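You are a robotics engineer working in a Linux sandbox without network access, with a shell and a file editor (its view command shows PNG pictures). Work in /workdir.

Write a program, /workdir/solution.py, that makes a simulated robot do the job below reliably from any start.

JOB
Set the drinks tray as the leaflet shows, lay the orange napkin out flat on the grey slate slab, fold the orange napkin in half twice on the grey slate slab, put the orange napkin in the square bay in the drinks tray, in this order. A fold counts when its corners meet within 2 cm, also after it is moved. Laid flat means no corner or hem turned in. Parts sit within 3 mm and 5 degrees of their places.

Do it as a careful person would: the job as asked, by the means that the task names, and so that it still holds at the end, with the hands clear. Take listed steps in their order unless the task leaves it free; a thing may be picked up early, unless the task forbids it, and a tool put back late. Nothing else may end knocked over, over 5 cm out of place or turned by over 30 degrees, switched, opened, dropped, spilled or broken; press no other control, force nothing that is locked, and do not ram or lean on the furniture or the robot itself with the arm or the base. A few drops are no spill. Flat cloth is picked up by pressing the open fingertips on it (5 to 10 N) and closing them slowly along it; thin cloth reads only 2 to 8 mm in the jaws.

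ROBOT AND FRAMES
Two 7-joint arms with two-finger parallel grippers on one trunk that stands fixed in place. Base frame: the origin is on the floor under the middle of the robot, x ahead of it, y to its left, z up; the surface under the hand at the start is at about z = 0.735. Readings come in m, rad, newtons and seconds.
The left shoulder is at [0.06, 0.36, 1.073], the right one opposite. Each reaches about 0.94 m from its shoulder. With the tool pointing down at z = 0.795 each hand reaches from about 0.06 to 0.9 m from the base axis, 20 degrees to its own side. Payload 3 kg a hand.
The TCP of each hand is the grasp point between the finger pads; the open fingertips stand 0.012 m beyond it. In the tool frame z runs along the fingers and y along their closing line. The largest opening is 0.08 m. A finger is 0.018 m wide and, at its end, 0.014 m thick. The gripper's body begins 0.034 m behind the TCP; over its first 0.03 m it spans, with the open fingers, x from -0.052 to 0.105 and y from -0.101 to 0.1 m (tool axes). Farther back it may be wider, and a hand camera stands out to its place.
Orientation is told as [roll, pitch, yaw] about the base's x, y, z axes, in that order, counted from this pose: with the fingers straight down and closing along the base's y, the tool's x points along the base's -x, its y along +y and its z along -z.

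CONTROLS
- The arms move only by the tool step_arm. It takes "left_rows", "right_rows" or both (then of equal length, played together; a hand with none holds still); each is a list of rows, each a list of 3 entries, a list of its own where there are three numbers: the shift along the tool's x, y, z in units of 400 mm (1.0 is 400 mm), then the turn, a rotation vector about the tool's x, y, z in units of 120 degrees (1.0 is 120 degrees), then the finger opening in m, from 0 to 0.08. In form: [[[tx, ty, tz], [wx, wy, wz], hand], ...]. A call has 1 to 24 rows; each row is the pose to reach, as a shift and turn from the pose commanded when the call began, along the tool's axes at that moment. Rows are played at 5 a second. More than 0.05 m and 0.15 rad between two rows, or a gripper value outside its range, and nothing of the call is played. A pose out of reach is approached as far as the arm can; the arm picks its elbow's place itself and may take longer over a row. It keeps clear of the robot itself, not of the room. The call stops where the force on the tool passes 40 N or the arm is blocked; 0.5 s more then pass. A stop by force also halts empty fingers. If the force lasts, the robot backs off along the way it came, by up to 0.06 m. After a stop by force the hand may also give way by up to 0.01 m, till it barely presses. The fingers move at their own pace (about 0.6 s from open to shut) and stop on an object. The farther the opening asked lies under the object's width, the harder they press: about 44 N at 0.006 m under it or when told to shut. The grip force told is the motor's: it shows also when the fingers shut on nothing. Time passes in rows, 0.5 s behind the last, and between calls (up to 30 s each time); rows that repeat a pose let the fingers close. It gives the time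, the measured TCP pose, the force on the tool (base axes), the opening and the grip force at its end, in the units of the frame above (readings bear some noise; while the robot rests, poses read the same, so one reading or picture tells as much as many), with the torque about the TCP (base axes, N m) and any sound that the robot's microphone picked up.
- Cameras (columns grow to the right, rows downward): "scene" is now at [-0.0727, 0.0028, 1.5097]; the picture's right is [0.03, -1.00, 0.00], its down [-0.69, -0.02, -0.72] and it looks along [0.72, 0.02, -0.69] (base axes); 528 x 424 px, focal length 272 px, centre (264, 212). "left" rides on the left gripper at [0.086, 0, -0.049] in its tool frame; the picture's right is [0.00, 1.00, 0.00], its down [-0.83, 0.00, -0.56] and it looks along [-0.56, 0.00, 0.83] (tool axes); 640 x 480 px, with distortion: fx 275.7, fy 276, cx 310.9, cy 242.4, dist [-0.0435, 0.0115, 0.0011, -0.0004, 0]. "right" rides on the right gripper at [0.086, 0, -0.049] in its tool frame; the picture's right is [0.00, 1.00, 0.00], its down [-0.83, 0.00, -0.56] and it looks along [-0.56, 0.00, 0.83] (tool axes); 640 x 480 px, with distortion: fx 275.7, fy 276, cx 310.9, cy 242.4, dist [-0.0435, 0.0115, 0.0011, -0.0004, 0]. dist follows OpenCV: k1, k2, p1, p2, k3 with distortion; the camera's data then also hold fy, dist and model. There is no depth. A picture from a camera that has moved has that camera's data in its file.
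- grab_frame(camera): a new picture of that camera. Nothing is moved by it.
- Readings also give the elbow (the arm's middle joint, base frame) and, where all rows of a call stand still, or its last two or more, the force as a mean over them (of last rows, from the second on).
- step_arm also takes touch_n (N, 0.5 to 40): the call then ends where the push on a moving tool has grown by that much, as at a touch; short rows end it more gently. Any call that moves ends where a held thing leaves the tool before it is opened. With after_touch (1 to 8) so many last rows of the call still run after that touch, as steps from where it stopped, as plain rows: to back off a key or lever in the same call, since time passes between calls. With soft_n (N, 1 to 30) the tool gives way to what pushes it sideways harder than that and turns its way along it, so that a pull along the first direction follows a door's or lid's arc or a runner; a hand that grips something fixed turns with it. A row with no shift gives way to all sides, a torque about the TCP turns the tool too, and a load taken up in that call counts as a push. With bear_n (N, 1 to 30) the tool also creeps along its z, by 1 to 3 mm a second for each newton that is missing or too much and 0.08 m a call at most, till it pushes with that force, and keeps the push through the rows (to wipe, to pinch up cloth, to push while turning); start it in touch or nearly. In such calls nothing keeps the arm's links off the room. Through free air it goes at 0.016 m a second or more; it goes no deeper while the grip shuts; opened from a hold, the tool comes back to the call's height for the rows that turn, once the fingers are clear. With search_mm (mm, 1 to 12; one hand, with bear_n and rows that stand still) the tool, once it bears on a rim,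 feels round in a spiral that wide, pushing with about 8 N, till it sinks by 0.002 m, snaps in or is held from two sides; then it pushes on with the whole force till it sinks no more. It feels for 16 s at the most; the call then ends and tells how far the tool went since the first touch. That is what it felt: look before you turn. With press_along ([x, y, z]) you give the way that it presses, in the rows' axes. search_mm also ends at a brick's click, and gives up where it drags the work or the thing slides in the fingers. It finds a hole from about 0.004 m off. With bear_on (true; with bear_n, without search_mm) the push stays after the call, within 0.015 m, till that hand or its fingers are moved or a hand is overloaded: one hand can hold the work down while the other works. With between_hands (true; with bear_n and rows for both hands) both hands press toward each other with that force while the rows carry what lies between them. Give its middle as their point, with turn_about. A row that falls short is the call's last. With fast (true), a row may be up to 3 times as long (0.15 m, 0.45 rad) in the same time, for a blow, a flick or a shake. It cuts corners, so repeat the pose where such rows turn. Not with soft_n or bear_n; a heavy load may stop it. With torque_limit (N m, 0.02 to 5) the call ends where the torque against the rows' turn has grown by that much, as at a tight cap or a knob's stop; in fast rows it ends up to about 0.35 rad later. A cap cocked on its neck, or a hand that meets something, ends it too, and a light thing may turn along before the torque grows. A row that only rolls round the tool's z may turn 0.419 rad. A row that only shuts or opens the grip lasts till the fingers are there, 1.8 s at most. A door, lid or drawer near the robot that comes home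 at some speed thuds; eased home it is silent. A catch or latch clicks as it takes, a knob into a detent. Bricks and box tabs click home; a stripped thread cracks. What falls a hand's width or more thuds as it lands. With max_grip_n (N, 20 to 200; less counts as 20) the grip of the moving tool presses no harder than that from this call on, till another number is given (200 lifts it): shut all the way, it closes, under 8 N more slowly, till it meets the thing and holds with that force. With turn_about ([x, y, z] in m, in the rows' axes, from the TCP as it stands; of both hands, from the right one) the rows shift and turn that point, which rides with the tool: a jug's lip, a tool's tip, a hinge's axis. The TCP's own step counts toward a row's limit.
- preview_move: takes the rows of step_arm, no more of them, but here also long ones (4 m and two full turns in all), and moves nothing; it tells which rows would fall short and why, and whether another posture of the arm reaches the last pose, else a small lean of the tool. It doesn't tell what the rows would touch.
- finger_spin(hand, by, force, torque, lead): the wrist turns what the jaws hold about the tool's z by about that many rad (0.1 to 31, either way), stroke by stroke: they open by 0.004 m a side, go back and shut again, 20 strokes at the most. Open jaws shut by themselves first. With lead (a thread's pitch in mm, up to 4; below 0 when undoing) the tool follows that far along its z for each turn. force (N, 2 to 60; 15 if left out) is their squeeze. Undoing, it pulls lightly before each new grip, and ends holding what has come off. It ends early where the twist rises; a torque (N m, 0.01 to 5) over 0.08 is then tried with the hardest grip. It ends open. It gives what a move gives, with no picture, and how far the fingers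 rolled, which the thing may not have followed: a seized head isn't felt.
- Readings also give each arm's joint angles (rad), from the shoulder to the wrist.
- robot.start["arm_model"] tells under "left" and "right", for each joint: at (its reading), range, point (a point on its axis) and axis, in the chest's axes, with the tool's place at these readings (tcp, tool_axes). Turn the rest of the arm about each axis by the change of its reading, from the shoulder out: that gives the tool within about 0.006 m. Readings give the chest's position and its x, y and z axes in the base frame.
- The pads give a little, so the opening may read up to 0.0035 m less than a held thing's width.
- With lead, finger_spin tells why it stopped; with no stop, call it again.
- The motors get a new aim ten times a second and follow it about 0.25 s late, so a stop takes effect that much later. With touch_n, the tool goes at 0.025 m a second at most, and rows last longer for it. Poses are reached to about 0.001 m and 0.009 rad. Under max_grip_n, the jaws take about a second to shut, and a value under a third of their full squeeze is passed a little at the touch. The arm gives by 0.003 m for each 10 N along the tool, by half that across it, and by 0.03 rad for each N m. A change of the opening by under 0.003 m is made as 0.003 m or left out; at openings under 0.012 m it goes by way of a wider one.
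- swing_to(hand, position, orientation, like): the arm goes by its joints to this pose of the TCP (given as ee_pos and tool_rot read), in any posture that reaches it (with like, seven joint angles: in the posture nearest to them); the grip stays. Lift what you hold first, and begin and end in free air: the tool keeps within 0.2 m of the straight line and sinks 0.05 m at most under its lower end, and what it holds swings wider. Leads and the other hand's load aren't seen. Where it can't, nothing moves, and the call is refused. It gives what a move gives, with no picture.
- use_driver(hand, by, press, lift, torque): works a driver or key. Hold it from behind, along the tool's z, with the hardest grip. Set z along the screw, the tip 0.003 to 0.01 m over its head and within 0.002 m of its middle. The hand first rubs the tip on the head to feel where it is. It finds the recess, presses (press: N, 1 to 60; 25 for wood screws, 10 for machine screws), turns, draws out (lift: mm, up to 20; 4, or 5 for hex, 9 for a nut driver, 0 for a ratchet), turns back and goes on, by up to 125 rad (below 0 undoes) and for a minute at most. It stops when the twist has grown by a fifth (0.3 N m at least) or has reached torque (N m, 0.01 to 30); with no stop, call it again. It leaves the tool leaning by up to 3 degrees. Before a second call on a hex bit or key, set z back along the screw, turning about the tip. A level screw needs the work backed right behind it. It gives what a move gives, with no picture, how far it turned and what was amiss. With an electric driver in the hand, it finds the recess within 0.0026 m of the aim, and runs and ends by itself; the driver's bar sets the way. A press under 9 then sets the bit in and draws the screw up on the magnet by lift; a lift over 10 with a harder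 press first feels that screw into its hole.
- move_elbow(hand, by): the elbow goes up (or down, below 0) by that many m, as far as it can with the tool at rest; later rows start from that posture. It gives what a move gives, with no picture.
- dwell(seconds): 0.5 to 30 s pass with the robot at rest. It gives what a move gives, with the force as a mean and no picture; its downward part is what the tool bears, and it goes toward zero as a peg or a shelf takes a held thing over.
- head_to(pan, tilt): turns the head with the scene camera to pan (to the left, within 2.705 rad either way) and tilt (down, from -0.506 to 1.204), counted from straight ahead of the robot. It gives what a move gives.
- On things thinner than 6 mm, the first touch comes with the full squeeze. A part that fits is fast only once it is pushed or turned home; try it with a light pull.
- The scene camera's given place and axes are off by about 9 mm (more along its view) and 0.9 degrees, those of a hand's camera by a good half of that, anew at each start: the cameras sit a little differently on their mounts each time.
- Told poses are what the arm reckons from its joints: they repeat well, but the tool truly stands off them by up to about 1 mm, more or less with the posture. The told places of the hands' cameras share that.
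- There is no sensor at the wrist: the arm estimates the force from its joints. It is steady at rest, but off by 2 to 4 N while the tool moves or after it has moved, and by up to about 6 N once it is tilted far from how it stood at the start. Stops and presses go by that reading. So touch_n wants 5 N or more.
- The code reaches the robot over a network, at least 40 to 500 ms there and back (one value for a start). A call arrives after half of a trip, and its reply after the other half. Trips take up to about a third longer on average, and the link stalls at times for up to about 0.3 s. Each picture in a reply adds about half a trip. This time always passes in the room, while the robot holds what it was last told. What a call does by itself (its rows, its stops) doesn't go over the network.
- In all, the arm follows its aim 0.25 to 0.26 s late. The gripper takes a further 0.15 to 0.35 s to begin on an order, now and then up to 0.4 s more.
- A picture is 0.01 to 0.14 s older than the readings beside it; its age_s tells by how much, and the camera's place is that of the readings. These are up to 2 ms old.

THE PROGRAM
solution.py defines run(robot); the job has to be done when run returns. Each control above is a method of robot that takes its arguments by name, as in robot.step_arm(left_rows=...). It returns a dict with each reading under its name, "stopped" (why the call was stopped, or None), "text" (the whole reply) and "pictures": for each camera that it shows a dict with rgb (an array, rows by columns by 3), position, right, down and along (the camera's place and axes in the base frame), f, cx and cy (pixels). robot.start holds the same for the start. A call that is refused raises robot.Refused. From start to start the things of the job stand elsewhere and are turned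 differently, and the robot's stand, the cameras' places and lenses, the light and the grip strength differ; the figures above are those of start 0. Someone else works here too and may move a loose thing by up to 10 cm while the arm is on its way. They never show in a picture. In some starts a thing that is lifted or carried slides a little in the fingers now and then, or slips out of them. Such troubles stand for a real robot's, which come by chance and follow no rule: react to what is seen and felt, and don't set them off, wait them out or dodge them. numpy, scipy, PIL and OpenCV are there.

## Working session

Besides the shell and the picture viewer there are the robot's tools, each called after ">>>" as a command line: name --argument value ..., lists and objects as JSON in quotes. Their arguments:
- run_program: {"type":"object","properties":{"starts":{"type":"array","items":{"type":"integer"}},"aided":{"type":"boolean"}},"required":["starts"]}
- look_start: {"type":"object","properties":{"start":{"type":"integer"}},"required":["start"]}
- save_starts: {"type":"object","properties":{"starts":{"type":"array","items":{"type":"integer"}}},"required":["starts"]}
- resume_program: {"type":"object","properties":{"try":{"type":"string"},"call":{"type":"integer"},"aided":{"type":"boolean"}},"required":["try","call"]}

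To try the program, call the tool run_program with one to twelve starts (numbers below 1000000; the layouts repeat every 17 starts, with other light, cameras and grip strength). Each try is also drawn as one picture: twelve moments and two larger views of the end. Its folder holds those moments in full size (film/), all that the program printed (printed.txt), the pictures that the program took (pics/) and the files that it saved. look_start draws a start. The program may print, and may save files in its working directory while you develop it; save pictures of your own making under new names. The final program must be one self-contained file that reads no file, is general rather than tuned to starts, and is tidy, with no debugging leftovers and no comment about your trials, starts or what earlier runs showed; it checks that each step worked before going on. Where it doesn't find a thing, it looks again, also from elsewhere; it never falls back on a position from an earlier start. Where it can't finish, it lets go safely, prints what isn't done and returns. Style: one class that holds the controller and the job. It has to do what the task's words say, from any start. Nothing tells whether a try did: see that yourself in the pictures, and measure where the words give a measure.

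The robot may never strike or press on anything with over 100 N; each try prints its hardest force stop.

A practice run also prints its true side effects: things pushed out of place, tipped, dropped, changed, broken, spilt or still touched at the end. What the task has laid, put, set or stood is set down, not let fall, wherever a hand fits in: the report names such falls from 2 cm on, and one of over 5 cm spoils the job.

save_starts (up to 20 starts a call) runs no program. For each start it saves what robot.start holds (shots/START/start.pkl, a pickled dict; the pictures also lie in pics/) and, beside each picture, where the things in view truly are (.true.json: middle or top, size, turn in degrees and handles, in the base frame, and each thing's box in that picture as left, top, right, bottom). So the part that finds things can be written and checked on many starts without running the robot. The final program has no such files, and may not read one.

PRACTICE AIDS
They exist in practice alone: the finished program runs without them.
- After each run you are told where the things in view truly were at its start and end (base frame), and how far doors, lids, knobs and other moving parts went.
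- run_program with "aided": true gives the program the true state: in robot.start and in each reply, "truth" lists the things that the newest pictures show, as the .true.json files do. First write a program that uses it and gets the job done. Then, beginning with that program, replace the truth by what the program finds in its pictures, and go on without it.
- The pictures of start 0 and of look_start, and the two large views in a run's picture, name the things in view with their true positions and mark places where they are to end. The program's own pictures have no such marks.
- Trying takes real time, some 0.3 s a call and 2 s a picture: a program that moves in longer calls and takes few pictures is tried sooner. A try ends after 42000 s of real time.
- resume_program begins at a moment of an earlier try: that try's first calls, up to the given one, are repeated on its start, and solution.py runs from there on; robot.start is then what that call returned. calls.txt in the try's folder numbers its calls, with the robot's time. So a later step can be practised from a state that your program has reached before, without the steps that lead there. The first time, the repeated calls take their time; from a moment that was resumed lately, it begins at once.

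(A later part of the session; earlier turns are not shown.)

```bash
cd /workdir; cat dev/p4_partvision.py dev/p5_plan.py
```

```text
    # --------------------------------------------------------- seeing the parts

    @staticmethod
    def part(kind, foot, axis=UP, seat=None):
        return SimpleNamespace(kind=kind, foot=np.array(foot, float), axis=np.array(axis, float), seat=seat)

    @staticmethod
    def to_room(part, local):
        """Points of a part's own frame (z along its axis) in the room."""
        return part.foot + local @ rotation(swing(UP, part.axis)).T

    def paint_part(self, view, canvas, part, value, grow=0.0):
        circle = heading(np.linspace(0, 2 * np.pi, 24, endpoint=False))
        hoops = self.to_room(part, np.array([at((r + grow) * circle, z) for r, z in PROFILES[part.kind]]))
        origin, axes = self.frame(view)
        if ((hoops - origin) @ axes[:, 2]).min() > 0.01:
            for k in range(len(hoops) - 1):
                self.paint(view, canvas, hoops[k:k + 2].reshape(-1, 3), value)

    def unhidden(self, view, subject=None):
        """The pixels where no hand and no known part stands in front of the subject (the tray if there is none)."""
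        free, eye = view.free.copy(), self.frame(view)[0]
        for part in self.parts:
            if subject is None:
                self.paint_part(view, free, part, 0, 0.002)
            elif part is not subject and length((part.foot - subject.foot)[:2]) > 0.02:
                if length((part.foot - eye)[:2]) < length((subject.foot - eye)[:2]):
                    self.paint_part(view, free, part, 0, 0.002)
        return free

    def colour_maps(self, view):
        """For each pixel, how much it looks like each of the parts' colours."""
        if not hasattr(view, "maps"):
            red, yellow, light = self.tones(view)
            view.maps = {
                "green": ramp(0.2 * yellow - red, 0.0, 0.15) * ramp(yellow, 0.08, 0.25),
                "yellow": ramp(red, -0.12, -0.02) * np.maximum(ramp(yellow - 2.3 * red, 0.05, 0.2), ramp(yellow - 1.5 * red, 0.2, 0.5)) * ramp(light, -1.3, -0.8),
                "amber": ramp(yellow - 0.6 * red, 0.3, 0.55) * ramp(red - 0.12 * yellow, 0.08, 0.2) * ramp(light, -0.9, -0.5),
                "dark": ramp(-light, 0.55, 0.95),
                "orange": np.maximum(ramp(red, 0.5, 0.62), ramp(red - yellow, 0.18, 0.3)) * ramp(light, -0.7, -0.45),
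                "wine": ramp(red - 0.8 * yellow, 0.12, 0.02) * np.maximum(ramp(-light, 0.5, 0.9), 0.6 * ramp(red, 0.15, 0.08)) * ramp(red, -0.3, -0.12),
                "walnut": ramp(red - 0.8 * yellow, 0.04, 0.14) * ramp(-light, 0.35, 0.75)}
        return view.maps

    def votes(self, views, marks, places):
        """How well these marks round each place account for the colours in the views."""
        score, pitch = np.zeros(places.shape[:2]), length(places[0, 1] - places[0, 0])
        for colour, height, inner, outer, weight in marks:
            total, count = np.zeros_like(score), np.zeros_like(score)
            for view in views:
                pixels = self.project(view, at(places, TABLE + height))
                seen = self.in_sight(view, pixels)
                total += seen * np.sqrt(self.sample(self.colour_maps(view)[colour], pixels))
                count += seen
            shared = (total / np.maximum(count, 1)) ** 2
            reach = int(outer / pitch) + 1
            radius = pitch * length(self.grid((-reach, -reach), (reach + 1, reach + 1), 1))
            band = ((radius >= inner) & (radius <= outer)).astype(float)
            known = np.minimum(count, min(len(views), 2)) / min(len(views), 2)
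            score += weight * cv2.filter2D(shared * known, -1, band / band.sum(), borderType=cv2.BORDER_CONSTANT)
        return score

    def outline(self, view, part):
        """Points on the part's outline in its own frame, their pixels and their outward normals there."""
        axes = self.to_room(part, np.eye(3)) - part.foot
        eye = axes @ (self.frame(view)[0] - part.foot)
        spacing = 2.5 * length(eye) / view.focal[0]
        points, tangents = [], []
        for profile in filter(np.any, (PROFILES[part.kind], INSIDES.get(part.kind))):
            spots, ways = [], []
            for r, z in profile:
                circle = heading(np.arange(0, 2 * np.pi, spacing / r))
                spots.append(at(r * circle, z))
                ways.append(at(across(circle), 0.0))
            for (r0, z0), (r1, z1) in zip(profile[:-1], profile[1:]):
                grazing = (r0 + (r1 - r0) / (z1 - z0) * (eye[2] - z0)) / max(length(eye[:2]), 1e-6)
                for side in (-1, 1) if abs(grazing) < 1 else ():
                    out = heading(bearing(eye) + side * np.arccos(grazing))
                    low, way = at(r0 * out, z0), at((r1 - r0) * out, z1 - z0)
                    count = int(length(np.cross(way, unit(eye))) / spacing)
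                    spots.append(low + (np.arange(count)[:, None] + 0.5) / max(count, 1) * way)
                    ways.append(np.tile(unit(way), (count, 1)))
            spots, ways = np.concatenate(spots), np.concatenate(ways)
            levels = np.union1d(profile[:, 1], np.arange(profile[0, 1], profile[-1, 1], 0.001))
            share = (levels - eye[2]) / (spots[:, 2:] - eye[2] + 1e-9)
            passing = length(eye[:2] + share[..., None] * (spots[:, None, :2] - eye[:2]))
            clear = np.max(np.interp(levels, profile[:, 1], profile[:, 0]) - passing, axis=1) < 0.0001
            points.append(spots[clear])
            tangents.append(ways[clear])
        points, tangents = np.concatenate(points), np.concatenate(tangents)
        pixels, ahead, outside = (self.project(view, self.to_room(part, p))
                                  for p in (points, points + 0.001 * tangents, points * [1.05, 1.05, 1]))
        normals = across(unit(ahead - pixels))
        return points, pixels, normals * np.sign(np.sum(normals * (outside - pixels), axis=1))[:, None]

    def shifted(self, part, freedoms, amounts):
        change = np.asarray(amounts) @ freedoms
        return self.part(part.kind, part.foot + change[:3], unit(part.axis + change[3:]))

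    @staticmethod
    def middle(part):
        return part.foot + part.axis * PROFILES[part.kind][-1, 1] / 2

    @staticmethod
    def pivoting(part, centre, about):
        """The freedom to turn about a line, scaled to the way made 4 cm from it."""
        return np.append(np.cross(about, part.foot - centre), np.cross(about, part.axis)) / 0.04

    def outline_terms(self, view, free, part, freedoms, above):
        points, pixels, normals = self.outline(view, part)
        keep = self.in_sight(view, pixels, free) & (points[:, 2] >= above)
        points, pixels, normals = points[keep], pixels[keep], normals[keep]
        nudged = [self.project(view, self.to_room(self.shifted(part, freedoms, 1e-4 * e), points)) for e in np.eye(len(freedoms))]
        return pixels, normals, np.sum((nudged - pixels) * normals, axis=-1).T / 1e-4

    def shift_onto_edges(self, views, masks, part, span, freedoms, above=0.0):
        """The best of a grid of moves by up to span along each freedom."""
        steps = np.linspace(-span, span, 21 if len(freedoms) < 3 else 13)
        trials = np.array(list(itertools.product(steps, repeat=len(freedoms))))
        merit, count = -1e-3 * length(trials), 20
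        for view, free in zip(views, masks):
            pixels, normals, slopes = self.outline_terms(view, free, part, freedoms, above)
            if len(pixels):
                moves = np.round(2 * slopes @ trials.T).astype(int)
                most = np.abs(moves).max() + 4
                strength = self.edge_strength(view, pixels, normals, np.arange(-most, most + 1) / 2)
                strength = ndimage.maximum_filter1d(strength, 1 + int(2 * np.median(length(slopes)) * (steps[1] - steps[0])), axis=1)
                merit += np.take_along_axis(strength / (strength + 12.0), moves + most, axis=1).sum(axis=0)
                count += len(pixels)
        part = self.shifted(part, freedoms, trials[merit.argmax()])
        part.quality = merit.max() / count
        return part

    def snap_to_edges(self, views, masks, part, reach, freedoms, above=0.0):
        """One least-squares step toward the edges within reach; the quality is the share of the outline on an edge."""
        normal, pull, agree = np.eye(len(freedoms)) / 0.002 ** 2, np.zeros(len(freedoms)), np.zeros(0)
        for view, free in zip(views, masks):
            pixels, normals, slopes = self.outline_terms(view, free, part, freedoms, above)
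            if len(pixels):
                found, clear = self.find_edges(view, pixels, normals, reach, free=free)
                gaps = np.sum((found - pixels) * normals, axis=1)
                weights = clear / (1 + (gaps / (0.35 * reach)) ** 2)
                normal += slopes.T @ (slopes * weights[:, None])
                pull += slopes.T @ (weights * gaps)
                agree = np.append(agree, (np.abs(gaps) < 1.3) & (clear > 0.1))
        part = self.shifted(part, freedoms, np.linalg.solve(normal, pull))
        part.quality = agree.sum() / max(len(agree), 20)
        return part

    def fit_part(self, views, part, span, freedoms=SLIDING, above=0.0):
        """The part moved by up to span along each freedom to where its outline meets the pictures' edges."""
        masks = [self.unhidden(view, part) for view in views]
        part = self.shift_onto_edges(views, masks, part, span, freedoms, above)
        for reach in (4, 2, 2, 2) if len(freedoms) > 2 and span > 0.004 else (2, 2, 2):
            part = self.snap_to_edges(views, masks, part, reach, freedoms, above)
        return part

    def fit_tumbled(self, views, kind, centre):
        """The part that best fits the pictures with its blob near this point, whichever way it points."""
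        colour, height, radius = BLOBS[kind]
        masks = [self.unhidden(view, self.part(kind, centre)) for view in views]
        axes = np.concatenate([at(np.sin(tilt) * heading(np.arange(0, 6.28, step)), np.cos(tilt)) for tilt, step in np.radians(TUMBLES)])
        rough = [self.shift_onto_edges(views, masks, self.part(kind, centre - height * axis, axis), 0.006 + radius / 3, FLOATING) for axis in axes]
        fits = []
        for part in sorted(rough, key=lambda part: -part.quality)[:20]:
            for reach in (6, 4, 4, 3, 2, 2, 2):
                tilts = [self.pivoting(part, self.middle(part), about) for about in rotation(swing(UP, part.axis)).T[:2]]
                part = self.snap_to_edges(views, masks, part, reach, np.vstack([FLOATING, tilts]))
            blob = part.foot + height * part.axis + 0.8 * radius * axes
            part.vote = np.mean([self.sample(self.colour_maps(view)[colour], self.project(view, blob)) for view in views])
            fits.append(part)
        return max(fits, key=lambda part: part.quality + 0.2 * part.vote)

    def search_area(self):
        return self.grid((0.46, self.tray[1] - 0.56), (1.08, self.tray[1] + 0.42), 0.003)

    def detect(self, views, kind, count):
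        """Up to count parts of this kind that stand on the table, away from the known ones."""
        places = self.search_area()
        score = self.votes(views, MARKS[kind], places)
        score[np.all(np.abs(self.in_tray(places)) < TRAY_HALF + 0.008, axis=-1)] = 0
        radius = PROFILES[kind][:, 0].max()
        for other in self.parts:
            if {kind, other.kind} != {"stopper", "ring"}:
                score[length(places - other.foot[:2]) < radius + PROFILES[other.kind][:, 0].max() - 0.006] = 0
        found = []
        while len(found) < count + 2 and score.max() > 0.2:
            best = np.unravel_index(score.argmax(), score.shape)
            part = self.fit_part(views, self.part(kind, at(places[best], TABLE)), 0.007)
            part.vote = score[best]
            found.append(part)
            score[length(places - places[best]) < 1.7 * radius] = 0
        found = [part for part in found if part.quality > 0.55 and part.vote > 0.45]
        return sorted(found, key=lambda part: -part.vote * part.quality)[:count]

    def blobs(self, views, kind, count):
        """The likeliest points for a part of this kind in any pose, away from the known parts."""
        colour, _, radius = BLOBS[kind]
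        places, heights = self.search_area(), radius + np.array([0.003, 0.014, 0.025])
        far = PROFILES[kind].max() / 2 + 0.018
        score = np.array([self.votes(views, [(colour, z, 0, radius, 1.0), (colour, z, far, far + 0.01, -1.0)], places) for z in heights])
        for point in self.leaflet[self.leaflet[:, 2] <= TABLE]:
            score[:, (places[..., 0] > point[0]) & (np.abs(places[..., 1] - point[1]) < 0.01)] = 0
        for other in self.parts:
            score[:, length(places - self.middle(other)[:2]) < PROFILES[other.kind][:, 0].max() + (0.012 if other.kind != "ring" else -1)] = 0
        found = []
        while len(found) < count and score.max() > 0.1:
            level, *best = np.unravel_index(score.argmax(), score.shape)
            found.append(at(places[tuple(best)], TABLE + heights[level]))
            score[:, length(places - found[-1][:2]) < far] = 0
        return found

    def find_leaflet(self, views):
        """Points on the leaflet that leans behind the tray, for the hands to keep clear of."""
        places = self.grid((self.tray[0], self.tray[1] - 0.4), (1.1, self.tray[1] + 0.4), 0.004)
        pale, count = np.zeros(places.shape[:2]), np.zeros(places.shape[:2])
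        for view in views:
            colours, seen = self.plan_view(view, at(places, TABLE))
            red, yellow, light = self.tones(view, colours)
            pale += seen & (red < 0.07) & (yellow < 0.08) & (light > -0.45)
            count += seen
        paper = (pale > 0.7 * count) & (count > 1) & np.any(np.abs(self.in_tray(places)) > TRAY_HALF + 0.005, axis=-1)
        paper = ndimage.binary_opening(paper, np.ones((2, 8)))
        columns = np.flatnonzero(paper.any(axis=0))
        if len(columns) > 20:
            foot = places[paper.argmax(axis=0)[columns], columns]
            foot = foot[np.abs(foot[:, 0] - np.percentile(foot[:, 0], 30)) < 0.025]
            y = foot[0, 1] + np.arange(-0.01, LEAFLET_WIDTH + 0.02, 0.015)
            x = np.polyval(np.polyfit(foot[:, 1], foot[:, 0], 1), y) - 0.004
            self.leaflet = np.concatenate([at(np.c_[x + 0.4 * rise, y], TABLE + rise) for rise in np.arange(0, 0.28, 0.02)])

    def find_heap(self, views):
        """Points over the crumpled napkin, for the hands to keep clear of."""
        places = self.grid((0.51, self.tray[1]), (0.95, self.tray[1] + 0.65), 0.01)
        labels, _ = ndimage.label(self.votes(views, [("orange", 0.008, 0, 0.005, 1.0)], places) > 0.4)
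        if labels.any():
            self.heap = at(places[labels == 1 + np.bincount(labels.ravel())[1:].argmax()], TABLE + 0.04)

    # ------------------------------------------------------ reach and clearance

    def wrist(self, hand, positions, axes):
        """Where the wrist is for these poses of the tool, with the arm as little stretched as can be."""
        along = axes[..., 2]
        flange = positions - WRIST_BACK * along
        home = at(self.shoulder[hand] - flange, 0.0)
        return flange + WRIST_ASIDE * unit(home - np.sum(home * along, axis=-1)[..., None] * along)

    def spare_reach(self, hand, positions, axes):
        return ARM_LENGTH - length(self.wrist(hand, positions, axes) - self.shoulder[hand])

    def within_reach(self, hand, position, axes):
        short = max(0.0, 0.002 - self.spare_reach(hand, position, axes))
        return position + short * unit(at(self.shoulder[hand] - position, 0.0)), axes

    def easy_yaw(self, hand, position):
        """The yaw at which the last joint is in the middle of its range."""
        return bearing(position - self.shoulder[hand]) - SIDE[hand] * np.pi / 4

    def surface_points(self, part):
        profile = PROFILES[part.kind]
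        levels = np.union1d(profile[:, 1], np.arange(0, profile[-1, 1], 0.012))
        circle = heading(np.linspace(0, 2 * np.pi, 16, endpoint=False))
        return self.to_room(part, np.concatenate([at(np.interp(z, profile[:, 1], profile[:, 0]) * circle, z) for z in levels]))

    def obstacles(self, leave_out=None):
        deck = self.grid(-TRAY_HALF, TRAY_HALF + 0.002, 0.017)
        deck = at(self.on_tray(deck[np.any(np.abs(deck - BAY_MIDDLE) > BAY_HALF - 0.002, axis=-1)]), TRAY_TOP)
        return np.concatenate([deck, self.leaflet, self.heap] + [self.surface_points(p) for p in self.parts if p is not leave_out])

    def clearance(self, hand, positions, axes, opening, points):
        """For each of the tool's poses, the gap between the hand and the table or the nearest point."""
        points = points[length(points - positions.mean(axis=0)) < 0.33]
        points = np.vstack([points, [[9.0, 9.0, 9.0]]]).astype(np.float32)
        x, y, z = np.moveaxis((points - positions[:, None].astype(np.float32)) @ axes.astype(np.float32), -1, 0)

        def outside(*gaps):
            depth = np.minimum(np.max(gaps, axis=0).min(axis=1), 0)
            return np.sqrt(sum(np.maximum(gap, 0) ** 2 for gap in gaps).min(axis=1)) + depth

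        def beyond(value, low, high):
            return np.abs(value - float(low + high) / 2) - float(high - low) / 2

        gaps = [outside(*(beyond(v, a, b) for v, a, b in zip((x, y, z), low, high))) for low, high in HAND_BOXES]
        gaps += [outside(np.hypot(x, y) - radius, beyond(z, low, high)) for radius, low, high in HAND_DRUMS]
        thickness = 0.015 + 0.012 * ramp(-z, 0.008, 0.022)
        gaps.append(1.6 * outside(np.abs(x) - 0.01, np.abs(np.abs(y) - (opening + thickness) / 2) - thickness / 2, beyond(z, -0.035, 0.012)))
        wrist = self.wrist(hand, positions, axes)
        for back in (0.0, 0.08, 0.16):
            joint = wrist + back * unit(self.shoulder[hand] - wrist)
            gaps += [length(points - joint[:, None]).min(axis=1) - 0.075, joint[:, 2] - 0.06 - TABLE]
        corners = np.array([corner for box in HAND_BOXES for corner in itertools.product(*box.T)])
        gaps.append(positions[:, 2] + (axes[:, 2] @ corners.T).min(axis=1) - TABLE)
        return np.min(gaps, axis=0)

    def lean_and_twist(self, hand, position, axes):
        """The tool's lean as a rotation vector, and its yaw counted within the range of the last joint."""
        lean = swing(-UP, axes[..., 2])
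        yaw = bearing(-(rotation(-lean) @ axes)[..., 0])
        easy = self.easy_yaw(hand, position)
        return lean, easy + wrap(yaw - easy)

    def sweep(self, hand, start, end, count):
        """Poses from start to end that take the wrist the way round that it can go."""
        (lean0, yaw0), (lean1, yaw1) = self.lean_and_twist(hand, *start), self.lean_and_twist(hand, *end)
        return [self.within_reach(hand, start[0] + (end[0] - start[0]) * s,
                                  rotation(lean0 + (lean1 - lean0) * s) @ attitude(yaw0 + (yaw1 - yaw0) * s))
                for s in np.linspace(0, 1, count)]

    def travel(self, hand, position, axes, opening=None):
        """Rise as little as clears everything on the way, go over and sink to the pose."""
        position, (here, facing) = np.asarray(position, float), self.pose(hand)
        points = self.obstacles()
        lowest = max(here[2], position[2])
        for height in np.arange(lowest, max(lowest, 1.06) + 0.001, 0.015):
            route = self.sweep(hand, (at(here, height), facing), (at(position, height), axes), 16)
            if all(self.passes(hand, pose, points) for pose in route):
                break
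        rise = self.line(self.pose(hand), route[0], self.rows_needed(self.pose(hand), route[0], 0.03), self.opening[hand])
        opening = self.opening[hand] if opening is None else opening
        rows = sum(max(length(b[0] - a[0]) / 0.04, length(turn_between(a[1], b[1])) / 0.13) for a, b in zip(route, route[1:]))
        over = [(*pose, opening) for pose in self.sweep(hand, route[0], route[-1], int(rows) + 2)]
        sink = self.line(route[-1], (position, axes), self.rows_needed(route[-1], (position, axes), 0.025), opening)
        return self.play({hand: rise + over + over[-1:] + sink})

    def passes(self, hand, pose, points):
        if self.held[hand]:
            load = self.surface_points(self.carried(hand, pose))
            centre = load.mean(axis=0)
            under = length((points - centre)[:, :2]) < length((load - centre)[:, :2]).max() + 0.015
            if points[under, 2].max(initial=TABLE) + 0.012 > load[:, 2].min():
                return False
        return self.clearance(hand, pose[0][None], pose[1][None], 0.07, points)[0] > 0.018

    def park(self, hand):
        rest = np.array([0.38, SIDE[hand] * 0.56, 1.03])
        if length(self.pose(hand)[0] - rest) > 0.02:
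            self.travel(hand, rest, attitude(self.easy_yaw(hand, rest)))

    def make_room_for(self, hand):
        self.park(OTHER[hand])

    def inspect(self, point, count=3, distance=0.25):
        """Pictures of a point from sides as different as one hand can get to."""
        hand = "left" if point[1] > 0.03 else "right"
        pitches, yaws = (angles.ravel() for angles in np.meshgrid([0.9, 0.6, 0.3, 0.1, -0.1], YAWS[::2]))
        axes = Rotation.from_euler("yz", np.c_[pitches, yaws]).as_matrix() @ FINGERS_DOWN
        positions, gazes = point - axes @ (EYE + distance * GAZE), axes @ GAZE
        twist = np.abs(self.lean_and_twist(hand, positions, axes)[1] - self.easy_yaw(hand, positions))
        room = self.clearance(hand, positions, axes, 0.08, self.obstacles())
        merit = np.minimum(20 * self.spare_reach(hand, positions, axes), 0) - 10 * (twist > 2.7) - 10 * (room < 0.02) - 0.02 * twist
        self.make_room_for(hand)
        views, apart = [], 2.0 - gazes[:, 2]
        for _ in range(count):
            best = np.argmax(merit + apart)
            apart = np.minimum(apart, length(gazes - gazes[best]))
            self.travel(hand, positions[best], axes[best], 0.08)
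            views.append(self.look(hand))
        return views
```

```bash
cd /workdir; cat dev/p6_tray.py dev/xlib.py; cat dev/x4.py; cat dev/lg.sh
```

```text
    # ----------------------------------------------------------- taking stock

    def tour(self, hand):
        """Pictures of the tray and the table round it from this hand's side."""
        self.make_room_for(hand)
        views = []
        for x, y, z, yaw, pitch in TOURS[hand] if self.mount[hand].any() else CLOSE_LOOKS[hand] + TOURS[hand]:
            self.travel(hand, (x, self.tray[1] + y, z + 0.08 * bool(self.held[hand])), attitude(yaw, pitch), None if self.held[hand] else 0.08)
            views.append(self.look(hand))
        return views

    def locate_tray(self, views):
        """Find the tray in one hand's pictures and, the first time, the mount of that hand's camera from it."""
        hand = views[0].camera
        mount, rough = self.mount[hand], self.spot_tray(views)
        calibrate = None if mount.any() else hand
        fits = []
        for self.tray in (rough, np.append(self.on_tray(2 * BAY_MIDDLE, rough), rough[2] + np.pi)):
            self.mount[hand] = mount
            self.follow_tray()
            fits.append((np.median(self.fit_tray(views, (18, 10, 5), calibrate)), self.tray, self.mount[hand]))
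        _, self.tray, self.mount[hand] = max(fits, key=lambda fit: fit[0])
        for view in views:
            self.mask_fingers(view)
        if np.median(self.fit_tray(views, (3, 2), calibrate)) < 0.5:
            raise Unfinished("the tray is not found")
        self.follow_tray()
        if calibrate:
            self.balance_colours(views)

    def survey(self):
        """Find the tray, the leaflet and the loose parts."""
        self.parts = [part for part in self.parts if part.seat is not None]
        views = []
        for hand in HANDS:
            tour = self.tour(hand)
            self.locate_tray(tour)
            views += tour[-len(TOURS[hand]):]
        self.find_leaflet(views)
        self.find_heap(views)
        for kind in COUNTS:
            if self.missing(kind):
                self.parts += self.detect(views, kind, self.missing(kind))
        for kind in BLOBS:
            for point in self.blobs(views, kind, self.missing(kind) + 2) if self.missing(kind) else ():
                part = self.fit_tumbled(self.inspect(point), kind, point)
                if part.quality > 0.5 and part.vote > 0.25 and all(length(self.middle(part) - self.middle(other)) > 0.02 for other in self.of_kind(kind)):
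                    self.parts.append(part)
                if not self.missing(kind):
                    break

    def missing(self, kind):
        return COUNTS[kind] - len(self.of_kind(kind))

    def of_kind(self, kind):
        return [part for part in self.parts if part.kind == kind]

    def follow_tray(self):
        for part in self.parts:
            if part.seat is not None:
                part.foot[:2] = self.on_tray(part.seat)

    # ---------------------------------------------------------- choosing grips

    @staticmethod
    def grip_poses(part, pitches, yaws):
        """The tool's poses for grips on the part with these angles to its axis."""
        pitches, yaws = (angles.ravel() for angles in np.meshgrid(pitches, yaws, indexing="ij"))
        slant = np.minimum(np.abs(pitches), 1.3)
        heights = GRIPS[part.kind][0] + 0.012 * np.cos(slant) + 0.009 * np.sin(slant)
        axes = rotation(swing(UP, part.axis)) @ Rotation.from_euler("yz", np.c_[pitches, yaws]).as_matrix() @ FINGERS_DOWN
        short = 0.004 * ramp(slant, 0.4, 0.7)
        return part.foot + (heights - short * np.cos(slant))[:, None] * part.axis - short[:, None] * axes[..., 2], axes

    def grip_costs(self, hand, part, spread):
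        """For each pitch and yaw, how cramped and awkward a grip on the part is."""
        positions, axes = self.grip_poses(part, PITCHES, YAWS)
        opening = GRIPS[part.kind][1] + spread
        lean, twist = self.lean_and_twist(hand, positions, axes)
        twist = np.abs(twist - self.easy_yaw(hand, positions))
        spare = np.minimum(self.spare_reach(hand, positions, axes), self.spare_reach(hand, positions + 0.06 * UP, axes))
        tips = positions[:, 2] - np.abs(axes[:, 2]) @ [0.009, opening / 2 + 0.014, 0.012]
        possible = (spare > 0.003) & (spare < 0.5) & (twist < 2.7) & (length(lean) < 1.15)
        possible &= (tips > self.surface_points(part)[:, 2].min() + 0.001) & (SIDE[hand] * positions[:, 1] > -0.24)
        costs = np.full(len(positions), np.inf)
        if possible.any():
            room = self.clearance(hand, positions[possible], axes[possible], opening, self.obstacles(part))
            grazing_view = ramp((axes @ GAZE)[:, 2], -0.8, -0.45)
            awkward = 0.8 * length(lean) ** 2 + 0.5 * grazing_view + 0.4 * ramp(spare, 0.02, 0.0) + 0.3 * ramp(twist, 2.3, 2.7) + 0.02 * twist
            costs[possible] = 8 * np.exp(-room / 0.005) + awkward[possible]
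        return costs.reshape(len(PITCHES), len(YAWS))

    def plan_move(self, part, goal, known):
        """The cheapest hand, pitch and yaws to take the part and put it at the goal."""
        plans = []
        for hand in HANDS:
            for end in (part, goal):
                if (hand, id(end)) not in known:
                    known[hand, id(end)] = self.grip_costs(hand, end, 0.016 if end.seat is None else 0.008)
            wheeling = 0.2 * np.abs(np.sin(PITCHES))[:, None, None] * wrap(YAWS[:, None] - YAWS) ** 2 * (part.axis @ goal.axis > 0.99)
            total = known[hand, id(part)][:, :, None] + known[hand, id(goal)][:, None, :] + wheeling
            pitch, take, put = np.unravel_index(total.argmin(), total.shape)
            plans.append(SimpleNamespace(cost=1.0 + total.min(), hand=hand, part=part, goal=goal, pitch=PITCHES[pitch], take=YAWS[take], put=YAWS[put]))
        return min(plans, key=lambda plan: plan.cost)

    def halfway_spots(self, part, margin):
        """Free places in front of the tray and in its bay where the part can be put down, the roomiest first."""
        places = self.grid((0.55, self.tray[1] - 0.2), (0.82, 0.14), 0.01).reshape(-1, 2)
        inside = self.in_tray(places)
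        in_bay = np.all(np.abs(inside - BAY_MIDDLE) < BAY_HALF - margin, axis=1)
        others = np.concatenate([self.heap] + [self.surface_points(other) for other in self.parts if other is not part])[:, :2]
        room = length(places[:, None] - others).min(axis=1)
        score = np.where((room > margin) & (in_bay | (np.abs(inside[:, 1]) > TRAY_HALF[1] + margin)), np.minimum(room, margin + 0.03), -1.0)
        score -= 0.05 * length(places - [0.6, 0.0])
        spots = []
        while score.max() > 0 and len(spots) < 3:
            best = score.argmax()
            spots.append(at(places[best], TRAY_FLOOR if in_bay[best] else TABLE))
            score[length(places - places[best]) < 0.08] = -1.0
        return spots

    def plan_step(self, candidates, goal):
        """The move to the goal or, where new grips on the way are easier, the first move of that way."""
        known = {}
        direct = min((self.plan_move(part, goal, known) for part in candidates), key=lambda plan: (plan.cost, -plan.part.axis[2]))
        part, ways = direct.part, [(direct.cost, direct)]
        if direct.cost > 3.5:
            radius, height = PROFILES[part.kind].max(axis=0)
            standing = [self.part(part.kind, spot) for spot in self.halfway_spots(part, 0.04)]
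            lying = [self.part(part.kind, spot + radius * UP - axis * height / 2, axis)
                     for spot in (self.halfway_spots(part, max(0.04, height / 2 + 0.01)) if part.axis[2] < 0.8 else ())
                     for axis in at(heading(YAWS[::6]), 0.0)]
            everything, self.parts = self.parts, [other for other in self.parts if other is not part]
            onward = [(0.0, goal)]
            for stops in (standing, lying):
                may_roll = [stop.axis[2] < 0.5 and stop.foot[2] < TRAY_FLOOR + radius - 0.001 for stop in stops]
                onward += [(2 * risk + min(rest + self.plan_move(stop, then, known).cost for rest, then in onward), stop)
                           for risk, stop in zip(may_roll, stops)]
            ways = [(rest + plan.cost, plan) for rest, stop in onward for plan in [self.plan_move(part, stop, known)]]
            self.parts = everything
        cost, plan = min(ways, key=lambda way: way[0])
        if cost > 60:
            raise Unfinished(f"the hands cannot get at the {goal.kind}")
        return plan

    # --------------------------------------------------------- setting the tray

    def carried(self, hand, pose=None):
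        """The held part as it is in the room when the tool has this pose."""
        position, axes = pose or self.pose(hand)
        held = self.held[hand]
        return self.part(held.kind, position + axes @ held.foot, axes @ held.axis)

    def note_held(self, hand, part):
        position, axes = self.pose(hand)
        self.held[hand] = self.part(part.kind, (part.foot - position) @ axes, part.axis @ axes)

    def see_again(self, hand, part, span):
        """Correct a loose part's place from a new picture; False if it is not there."""
        upright = part.axis[2] > 0.95
        freedoms = SLIDING if upright else np.vstack([SLIDING, self.pivoting(part, self.middle(part), UP)])
        hidden = PROFILES["ring"][-1, 1] if part.kind == "stopper" and upright else 0.0
        seen = self.fit_part([self.look(hand)], part, span, freedoms, hidden)
        if seen.quality > 0.45:
            part.foot, part.axis = seen.foot, seen.axis
        return seen.quality > 0.45

    def take(self, plan):
        """Grip the part; False if it is not there."""
        hand, part, width = plan.hand, plan.part, GRIPS[plan.part.kind][1]

        def grip():
            return [pose[0] for pose in self.grip_poses(part, plan.pitch, plan.take)]

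        self.make_room_for(hand)
        above = self.surface_points(part)[:, 2].max() + 0.03
        if self.travel(hand, at(grip()[0], above), grip()[1], width + 0.016) or not self.see_again(hand, part, 0.007):
            return False
        self.move(hand, at(grip()[0], above), grip()[1])
        self.move(hand, *grip(), step=0.005, touch_n=7)
        if self.pose(hand)[0][2] > grip()[0][2] + 0.004 or not self.see_again(hand, part, 0.004):
            return False
        self.move(hand, *grip())
        self.fingers(hand, [width + 0.008, width + 0.002, width - 0.004, 0.0])
        if abs(self.width(hand) - width) > 0.007:
            self.fingers(hand, [width + 0.016])
            return False
        self.parts = [other for other in self.parts if other is not part]
        self.see_again(hand, part, 0.003)
        self.note_held(hand, part)
        return True

    def holds(self, hand):
        return self.width(hand) > GRIPS[self.held[hand].kind][1] / 2

    def check_held(self, view, hidden=0.0):
        """Follow the held part if it has clearly slid or turned between the pads."""
        part, (position, axes) = self.carried(view.camera), view.tool
        freedoms = np.vstack([axes.T[::2] @ FLOATING, self.pivoting(part, position, axes[:, 1])])
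        still = self.fit_part([view], part, 0.0005, axes.T[1:2] @ FLOATING, hidden)
        moved = max((self.fit_part([view], part, span, freedoms, hidden) for span in (0.003, 0.007, 0.012)), key=lambda fit: fit.quality)
        if moved.quality > max(0.55, still.quality + 0.2):
            self.note_held(view.camera, moved)

    def pose_for(self, hand, goal, axes):
        """The tool's pose near these axes that brings the held part to the goal."""
        held = self.held[hand]
        axes = rotation(swing(axes @ held.axis, goal.axis)) @ axes
        return goal.foot - axes @ held.foot, axes

    def aim_at_seat(self, view, goal):
        """Correct the goal from a picture taken over it; False if the tray is not where it was."""
        self.paint_part(view, view.free, self.carried(view.camera), 0, 0.003)
        before = self.tray
        if self.fit_tray([view], (6, 3, 2))[0] < 0.4:
            self.tray = before
            return False
        self.follow_tray()
        goal.foot[:2] = self.on_tray(goal.seat)
        return True

    def put(self, plan):
        """Set the held part down at the plan's goal; False if it is lost or does not go in."""
        hand, goal = plan.hand, plan.goal
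        depth = CLOSES[goal.kind][1] if goal.kind in CLOSES else TRAY_TOP - TRAY_FLOOR
        axes = self.grip_poses(goal, plan.pitch, plan.put)[1][0]
        for reach in (4, 6, 9):
            position, axes = self.pose_for(hand, goal, axes)
            self.travel(hand, position + (depth + 0.02) * UP, axes)
            if not self.holds(hand):
                return False
            view = self.look(hand)
            self.check_held(view)
            if goal.seat is not None and not self.aim_at_seat(view, goal):
                self.locate_tray(self.tour(hand))
                goal.foot[:2] = self.on_tray(goal.seat)
                self.travel(hand, self.pose_for(hand, goal, axes)[0] + (depth + 0.02) * UP, axes)
            position, axes = self.pose_for(hand, goal, axes)
            self.move(hand, position + (depth + 0.005) * UP, axes, step=0.01)
            self.move(hand, position + (depth + 0.003) * UP, axes)
            self.move(hand, position - 0.006 * UP, axes, step=0.003, touch_n=6)
            if self.holds(hand) and goal.seat is not None and self.pose(hand)[0][2] > position[2] + 0.0015:
                self.fingers(hand, [0.0] * 3, bear_n=8, search_mm=reach, press_along=(-UP @ axes).tolist())
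                self.check_held(self.look(hand), depth)
            if not self.holds(hand):
                return False
            if self.middle(self.carried(hand))[2] < self.middle(goal)[2] + min(0.005, depth / 2):
                self.let_go(hand, goal)
                return True
        return False

    def let_go(self, hand, part):
        self.fingers(hand, [GRIPS[part.kind][1] + 0.008] * 2)
        self.held[hand] = None
        self.parts.append(part)
        self.move(hand, self.pose(hand)[0] + 0.04 * UP, step=0.02)

    def sits_well(self, views, part):
        depth = CLOSES[part.kind][1] if part.kind in CLOSES else TRAY_TOP - TRAY_FLOOR
        level, free = (self.fit_part(views, part, span, freedoms, depth + 0.001) for span, freedoms in ((0.0015, SLIDING), (0.004, FLOATING)))
        return level.quality > max(0.4, free.quality - 0.15) and length(level.foot - part.foot) < 0.0028

    def confirm(self, plan):
        """See that a part just let go sits in its place, pressing a closure home if it stands proud."""
        hand, part = plan.hand, plan.goal
        if self.sits_well([self.look(hand)], part):
            return True
        if part.kind in CLOSES:
            axes = self.pose(hand)[1]
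            top = part.foot + PROFILES[part.kind][-1, 1] * UP - 0.012 * axes[:, 2]
            self.move(hand, top + 0.025 * UP, axes, 0.0)
            self.move(hand, top - 0.01 * UP, step=0.003, touch_n=15)
            self.move(hand, top + 0.03 * UP, step=0.02)
        views = self.inspect(self.middle(part), 2)
        self.fit_tray(views)
        self.follow_tray()
        return self.sits_well(views, part)

    def seat_part(self, kind, seat):
        """Bring a part of this kind to its seat, finding it anew whenever it is moved or lost."""
        for _ in range(10):
            goal = self.part(kind, at(self.on_tray(seat), TRAY_FLOOR), seat=seat)
            if kind in CLOSES:
                base, depth = CLOSES[kind]
                goal.foot[2] += PROFILES[base][-1, 1] - depth
            candidates = [part for part in self.of_kind(kind) if part.seat is None]
            for part in candidates:
                if length(part.foot - goal.foot) < 0.003 and part.axis[2] > 0.995:
                    part.foot, part.axis, part.seat = goal.foot, UP, seat
                    return
            plan = self.plan_step(candidates, goal) if candidates else None
            if plan and self.take(plan):
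                if self.put(plan):
                    if plan.goal is not goal:
                        continue
                    if self.confirm(plan):
                        return
                    goal.seat = None
                elif self.holds(plan.hand):
                    plan.goal, plan.put = plan.part, plan.take
                    if not self.put(plan) and self.holds(plan.hand):
                        raise Unfinished(f"the {kind} cannot be set down")
                self.held[plan.hand] = None
            self.survey()
        raise Unfinished(f"a {kind} is not in its place")

    def set_tray(self):
        self.tray = self.spot_tray([self.view_of("scene", self.robot.start["pictures"]["scene"])])
        self.survey()
        for closure, (kind, _) in CLOSES.items():
            self.seat_part(kind, SEATS[kind][0])
            self.seat_part(closure, SEATS[kind][0])
        for seat in sorted(SEATS["glass"], key=lambda seat: seat[0] / 2 - self.on_tray(seat)[0]):
            self.seat_part("glass", seat)


import pickle, time, builtins
def print(*a):
    with open('log.txt','a') as f: builtins.print(*a,file=f)
np.set_printoptions(precision=4,suppress=True,linewidth=200)
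class X(DrinksTrayJob):
    t0=time.time(); n=0
    def log(s,m,h='left'):
        print(m,s.state['time_s'],round(time.time()-s.t0,1),s.state[h+'_ee_pos'],s.state[h+'_tool_rot'],s.state[h+'_ft_force'],s.state[h+'_width'],s.state[h+'_grasp_force'],(s.state['stopped'] or '')[:70],[l for l in s.state['text'].split('\n') if 'reach' in l or 'sound' in l or 'search' in l or 'felt' in l])
    def snap(s,c,name=''):
        rep=s.robot.grab_frame(camera=c)
        s.n+=1
        pickle.dump(dict(mount=s.mount,white=s.white,tray=s.tray,parts=s.parts,held=s.held,pic=rep['pictures'][c],cam=c,truth=rep.get('truth'),st={k:v for k,v in s.state.items() if k not in('pictures',)}),open(f'{s.n:03d}{name}.pkl','wb'))
        if 'truth' in rep: s.state['truth']=rep['truth']
        return rep
    def nap(s):
        return [t for t in s.state['truth'] if 'napkin' in t['name']][0]
    def corners(s): return np.array(s.nap()['own_corners'])
    def yawto(s,h,p,yaw,pitch=0,opening=None,step=0.04):
        p0,R=s.pose(h); e=Rotation.from_matrix(R@FINGERS_DOWN).as_euler('xyz')
        mid=lambda q: bearing(q-s.shoulder[h])-SIDE[h]*0.785
        p=np.array(p,float)
        y0=mid(p0)+wrap(e[2]-mid(p0)); y1=mid(p)+wrap(yaw-mid(p))
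        return s.through(h,[(p0+(p-p0)*k,attitude(y0+(y1-y0)*k,e[1]+(pitch-e[1])*k,e[0]*(1-k))) for k in (1/3,2/3,1)],opening,step)
    def xpinch(s,h,xy,yaw,pitch=0,w=0.04,force=7,z0=0.765):
        s.yawto(h,at(xy,0.82),yaw,pitch,w); s.move(h,at(xy,z0))
        s.move(h,at(xy,0.735),step=0.005,touch_n=6); s.log('touch',h)
        s.fingers(h,[w,w]+list(np.arange(w-0.005,0.004,-0.005))+[0,0],bear_n=force)
        s.fingers(h,[0]); s.log('pinch',h)
    def play(s,paths,**o):
        r=super().play(paths,**o); s.left_to_go={h:np.round((s.pose(h)[0]-p[-1][0])*1e3,1) for h,p in paths.items()}
        if r or 'search_mm' in o or 'reach' in s.state['text'] or 'sound' in s.state['text']:
            for h in paths: s.log(f'  !{h} {s.left_to_go[h]}',h)
        return r
    tag=''
    def look(s,c):
        return s.view_of(c,s.snap(c,s.tag)['pictures'][c])
    NAMES={'decanter':'decanter','stopper':'glass stopper','pot':'olive pot','lid':'pot lid','glass':'liqueur glass','ring':'stopper ring'}
    def err(s,p):
        T=[t for t in s.state.get('truth') or [] if t['name'].endswith(s.NAMES[p.kind])]
        if not T: return None
        c=p.foot+p.axis*PROFILES[p.kind][-1,1]/2
        return np.round(min((c-t['centre'] for t in T),key=length)*1e3,1)
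    def survey(s):
        s.tag='sv'; super().survey(); print('SURVEY',s.state['time_s'],s.tray,' '.join(f"{p.kind[:3]}({p.foot[0]:.2f},{p.foot[1]:.2f}){getattr(p,'vote',0)*getattr(p,'quality',0):.2f}" for p in s.parts))
    def plan_step(s,c,g):
        p=super().plan_step(c,g); print('PLAN',g.kind,p.hand,f'cost {p.cost:.1f}',np.round(np.degrees([p.pitch,p.take,p.put])),p.part.foot,p.goal.foot,'' if p.goal is g else f'RELAY {p.goal.axis}',s.state['time_s']); return p
    def take(s,p):
        s.tag='t'+p.part.kind; r=super().take(p); s.log(f' take {r}',p.hand); return r
    def put(s,p):
        s.tag='p'+p.part.kind; r=super().put(p); s.log(f' put {r} {s.err(p.goal)}',p.hand); return r
    def fit_part(s,views,part,*a,**k):
        r=super().fit_part(views,part,*a,**k)
        if s.tag!='sv': print('   fit',s.n,r.kind,np.round((r.foot-part.foot)*1e3,1),np.round(np.degrees(r.axis-part.axis),1),f'q {r.quality:.2f} err',s.err(r))
        return r
    def fit_tray(s,*a,**k):
        t=s.tray; r=super().fit_tray(*a,**k); print('   tray',s.n,np.round((s.tray-t)*1e3,1),np.round(r,2)); return r
    def fit_tumbled(s,v,k,c):
        t=time.time(); r=super().fit_tumbled(v,k,c); T=[t for t in s.state.get('truth') or [] if t['name'].endswith(s.NAMES[k])]
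        T=min(T,key=lambda t:length(t['centre']-c),default={})
        print('TUMBLED',s.n,k,c,r.axis,f'q {r.quality:.2f} v {r.vote:.2f}',s.err(r),'tilt',round(np.degrees(np.arccos(r.axis[2]))),T.get('tilt'),round(time.time()-t)); return r
    def sits_well(s,v,p):
        r=super().sits_well(v,p)
        if not r or len(v)>1: print('SITS',s.n,p.kind,r,s.err(p))
        return r
    def check_held(s,v,*a):
        h=s.held[v.camera]; super().check_held(v,*a)
        if s.held[v.camera] is not h: print('SLID',s.n,h.kind,(s.held[v.camera].foot-h.foot)*1e3,s.err(s.carried(v.camera)))
def run(robot):
    s=X(robot)
    s.tray = s.spot_tray([s.view_of("scene", robot.start["pictures"]["scene"])]); s.survey()
    for kind in ('glass','pot','lid','stopper','decanter'):
        part=s.of_kind(kind)[0]
        plan=s.plan_move(part,part,{})
        if s.take(plan):
            h=plan.hand; p,a=s.pose(h)
            s.move(h,p+0.05*UP)
            s.move(h,p+0.05*UP-[0,0.0,0],turned(a,[0,0.75 if kind!='decanter' else 0.45,0]))
            s.fingers(h,[0.08]*3); s.held[h]=None; s.move(h,at(p,0.97))
    s.survey()
    try:
        for closure, (kind, _) in CLOSES.items():
            s.seat_part(kind, SEATS[kind][0]); s.seat_part(closure, SEATS[kind][0])
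        for seat in sorted(SEATS["glass"], key=lambda seat: seat[0] / 2 - s.on_tray(seat)[0]): s.seat_part("glass", seat)
    except Unfinished as e: builtins.print(e)
    for h in HANDS: s.park(h)
#!/bin/bash
# unusual lines of a run's log
for r in "$@"; do echo "== $r"; grep -v "changed by as\|^   tray\|^   fit\|take True\|^PLAN.*cost [0-3]\.[0-9].*\]  [0-9]\|put True \[ *-\?[012]\.[0-9]\? \+-\?[012]\.[0-9]\? \+-\?[012]\.[0-9]\? *\]" runs/$r/log.txt | sed 's/stopped in row/row/; s/ hand out of reach, approached as far as the arm can//' | cut -c1-${W:-215}; done
```

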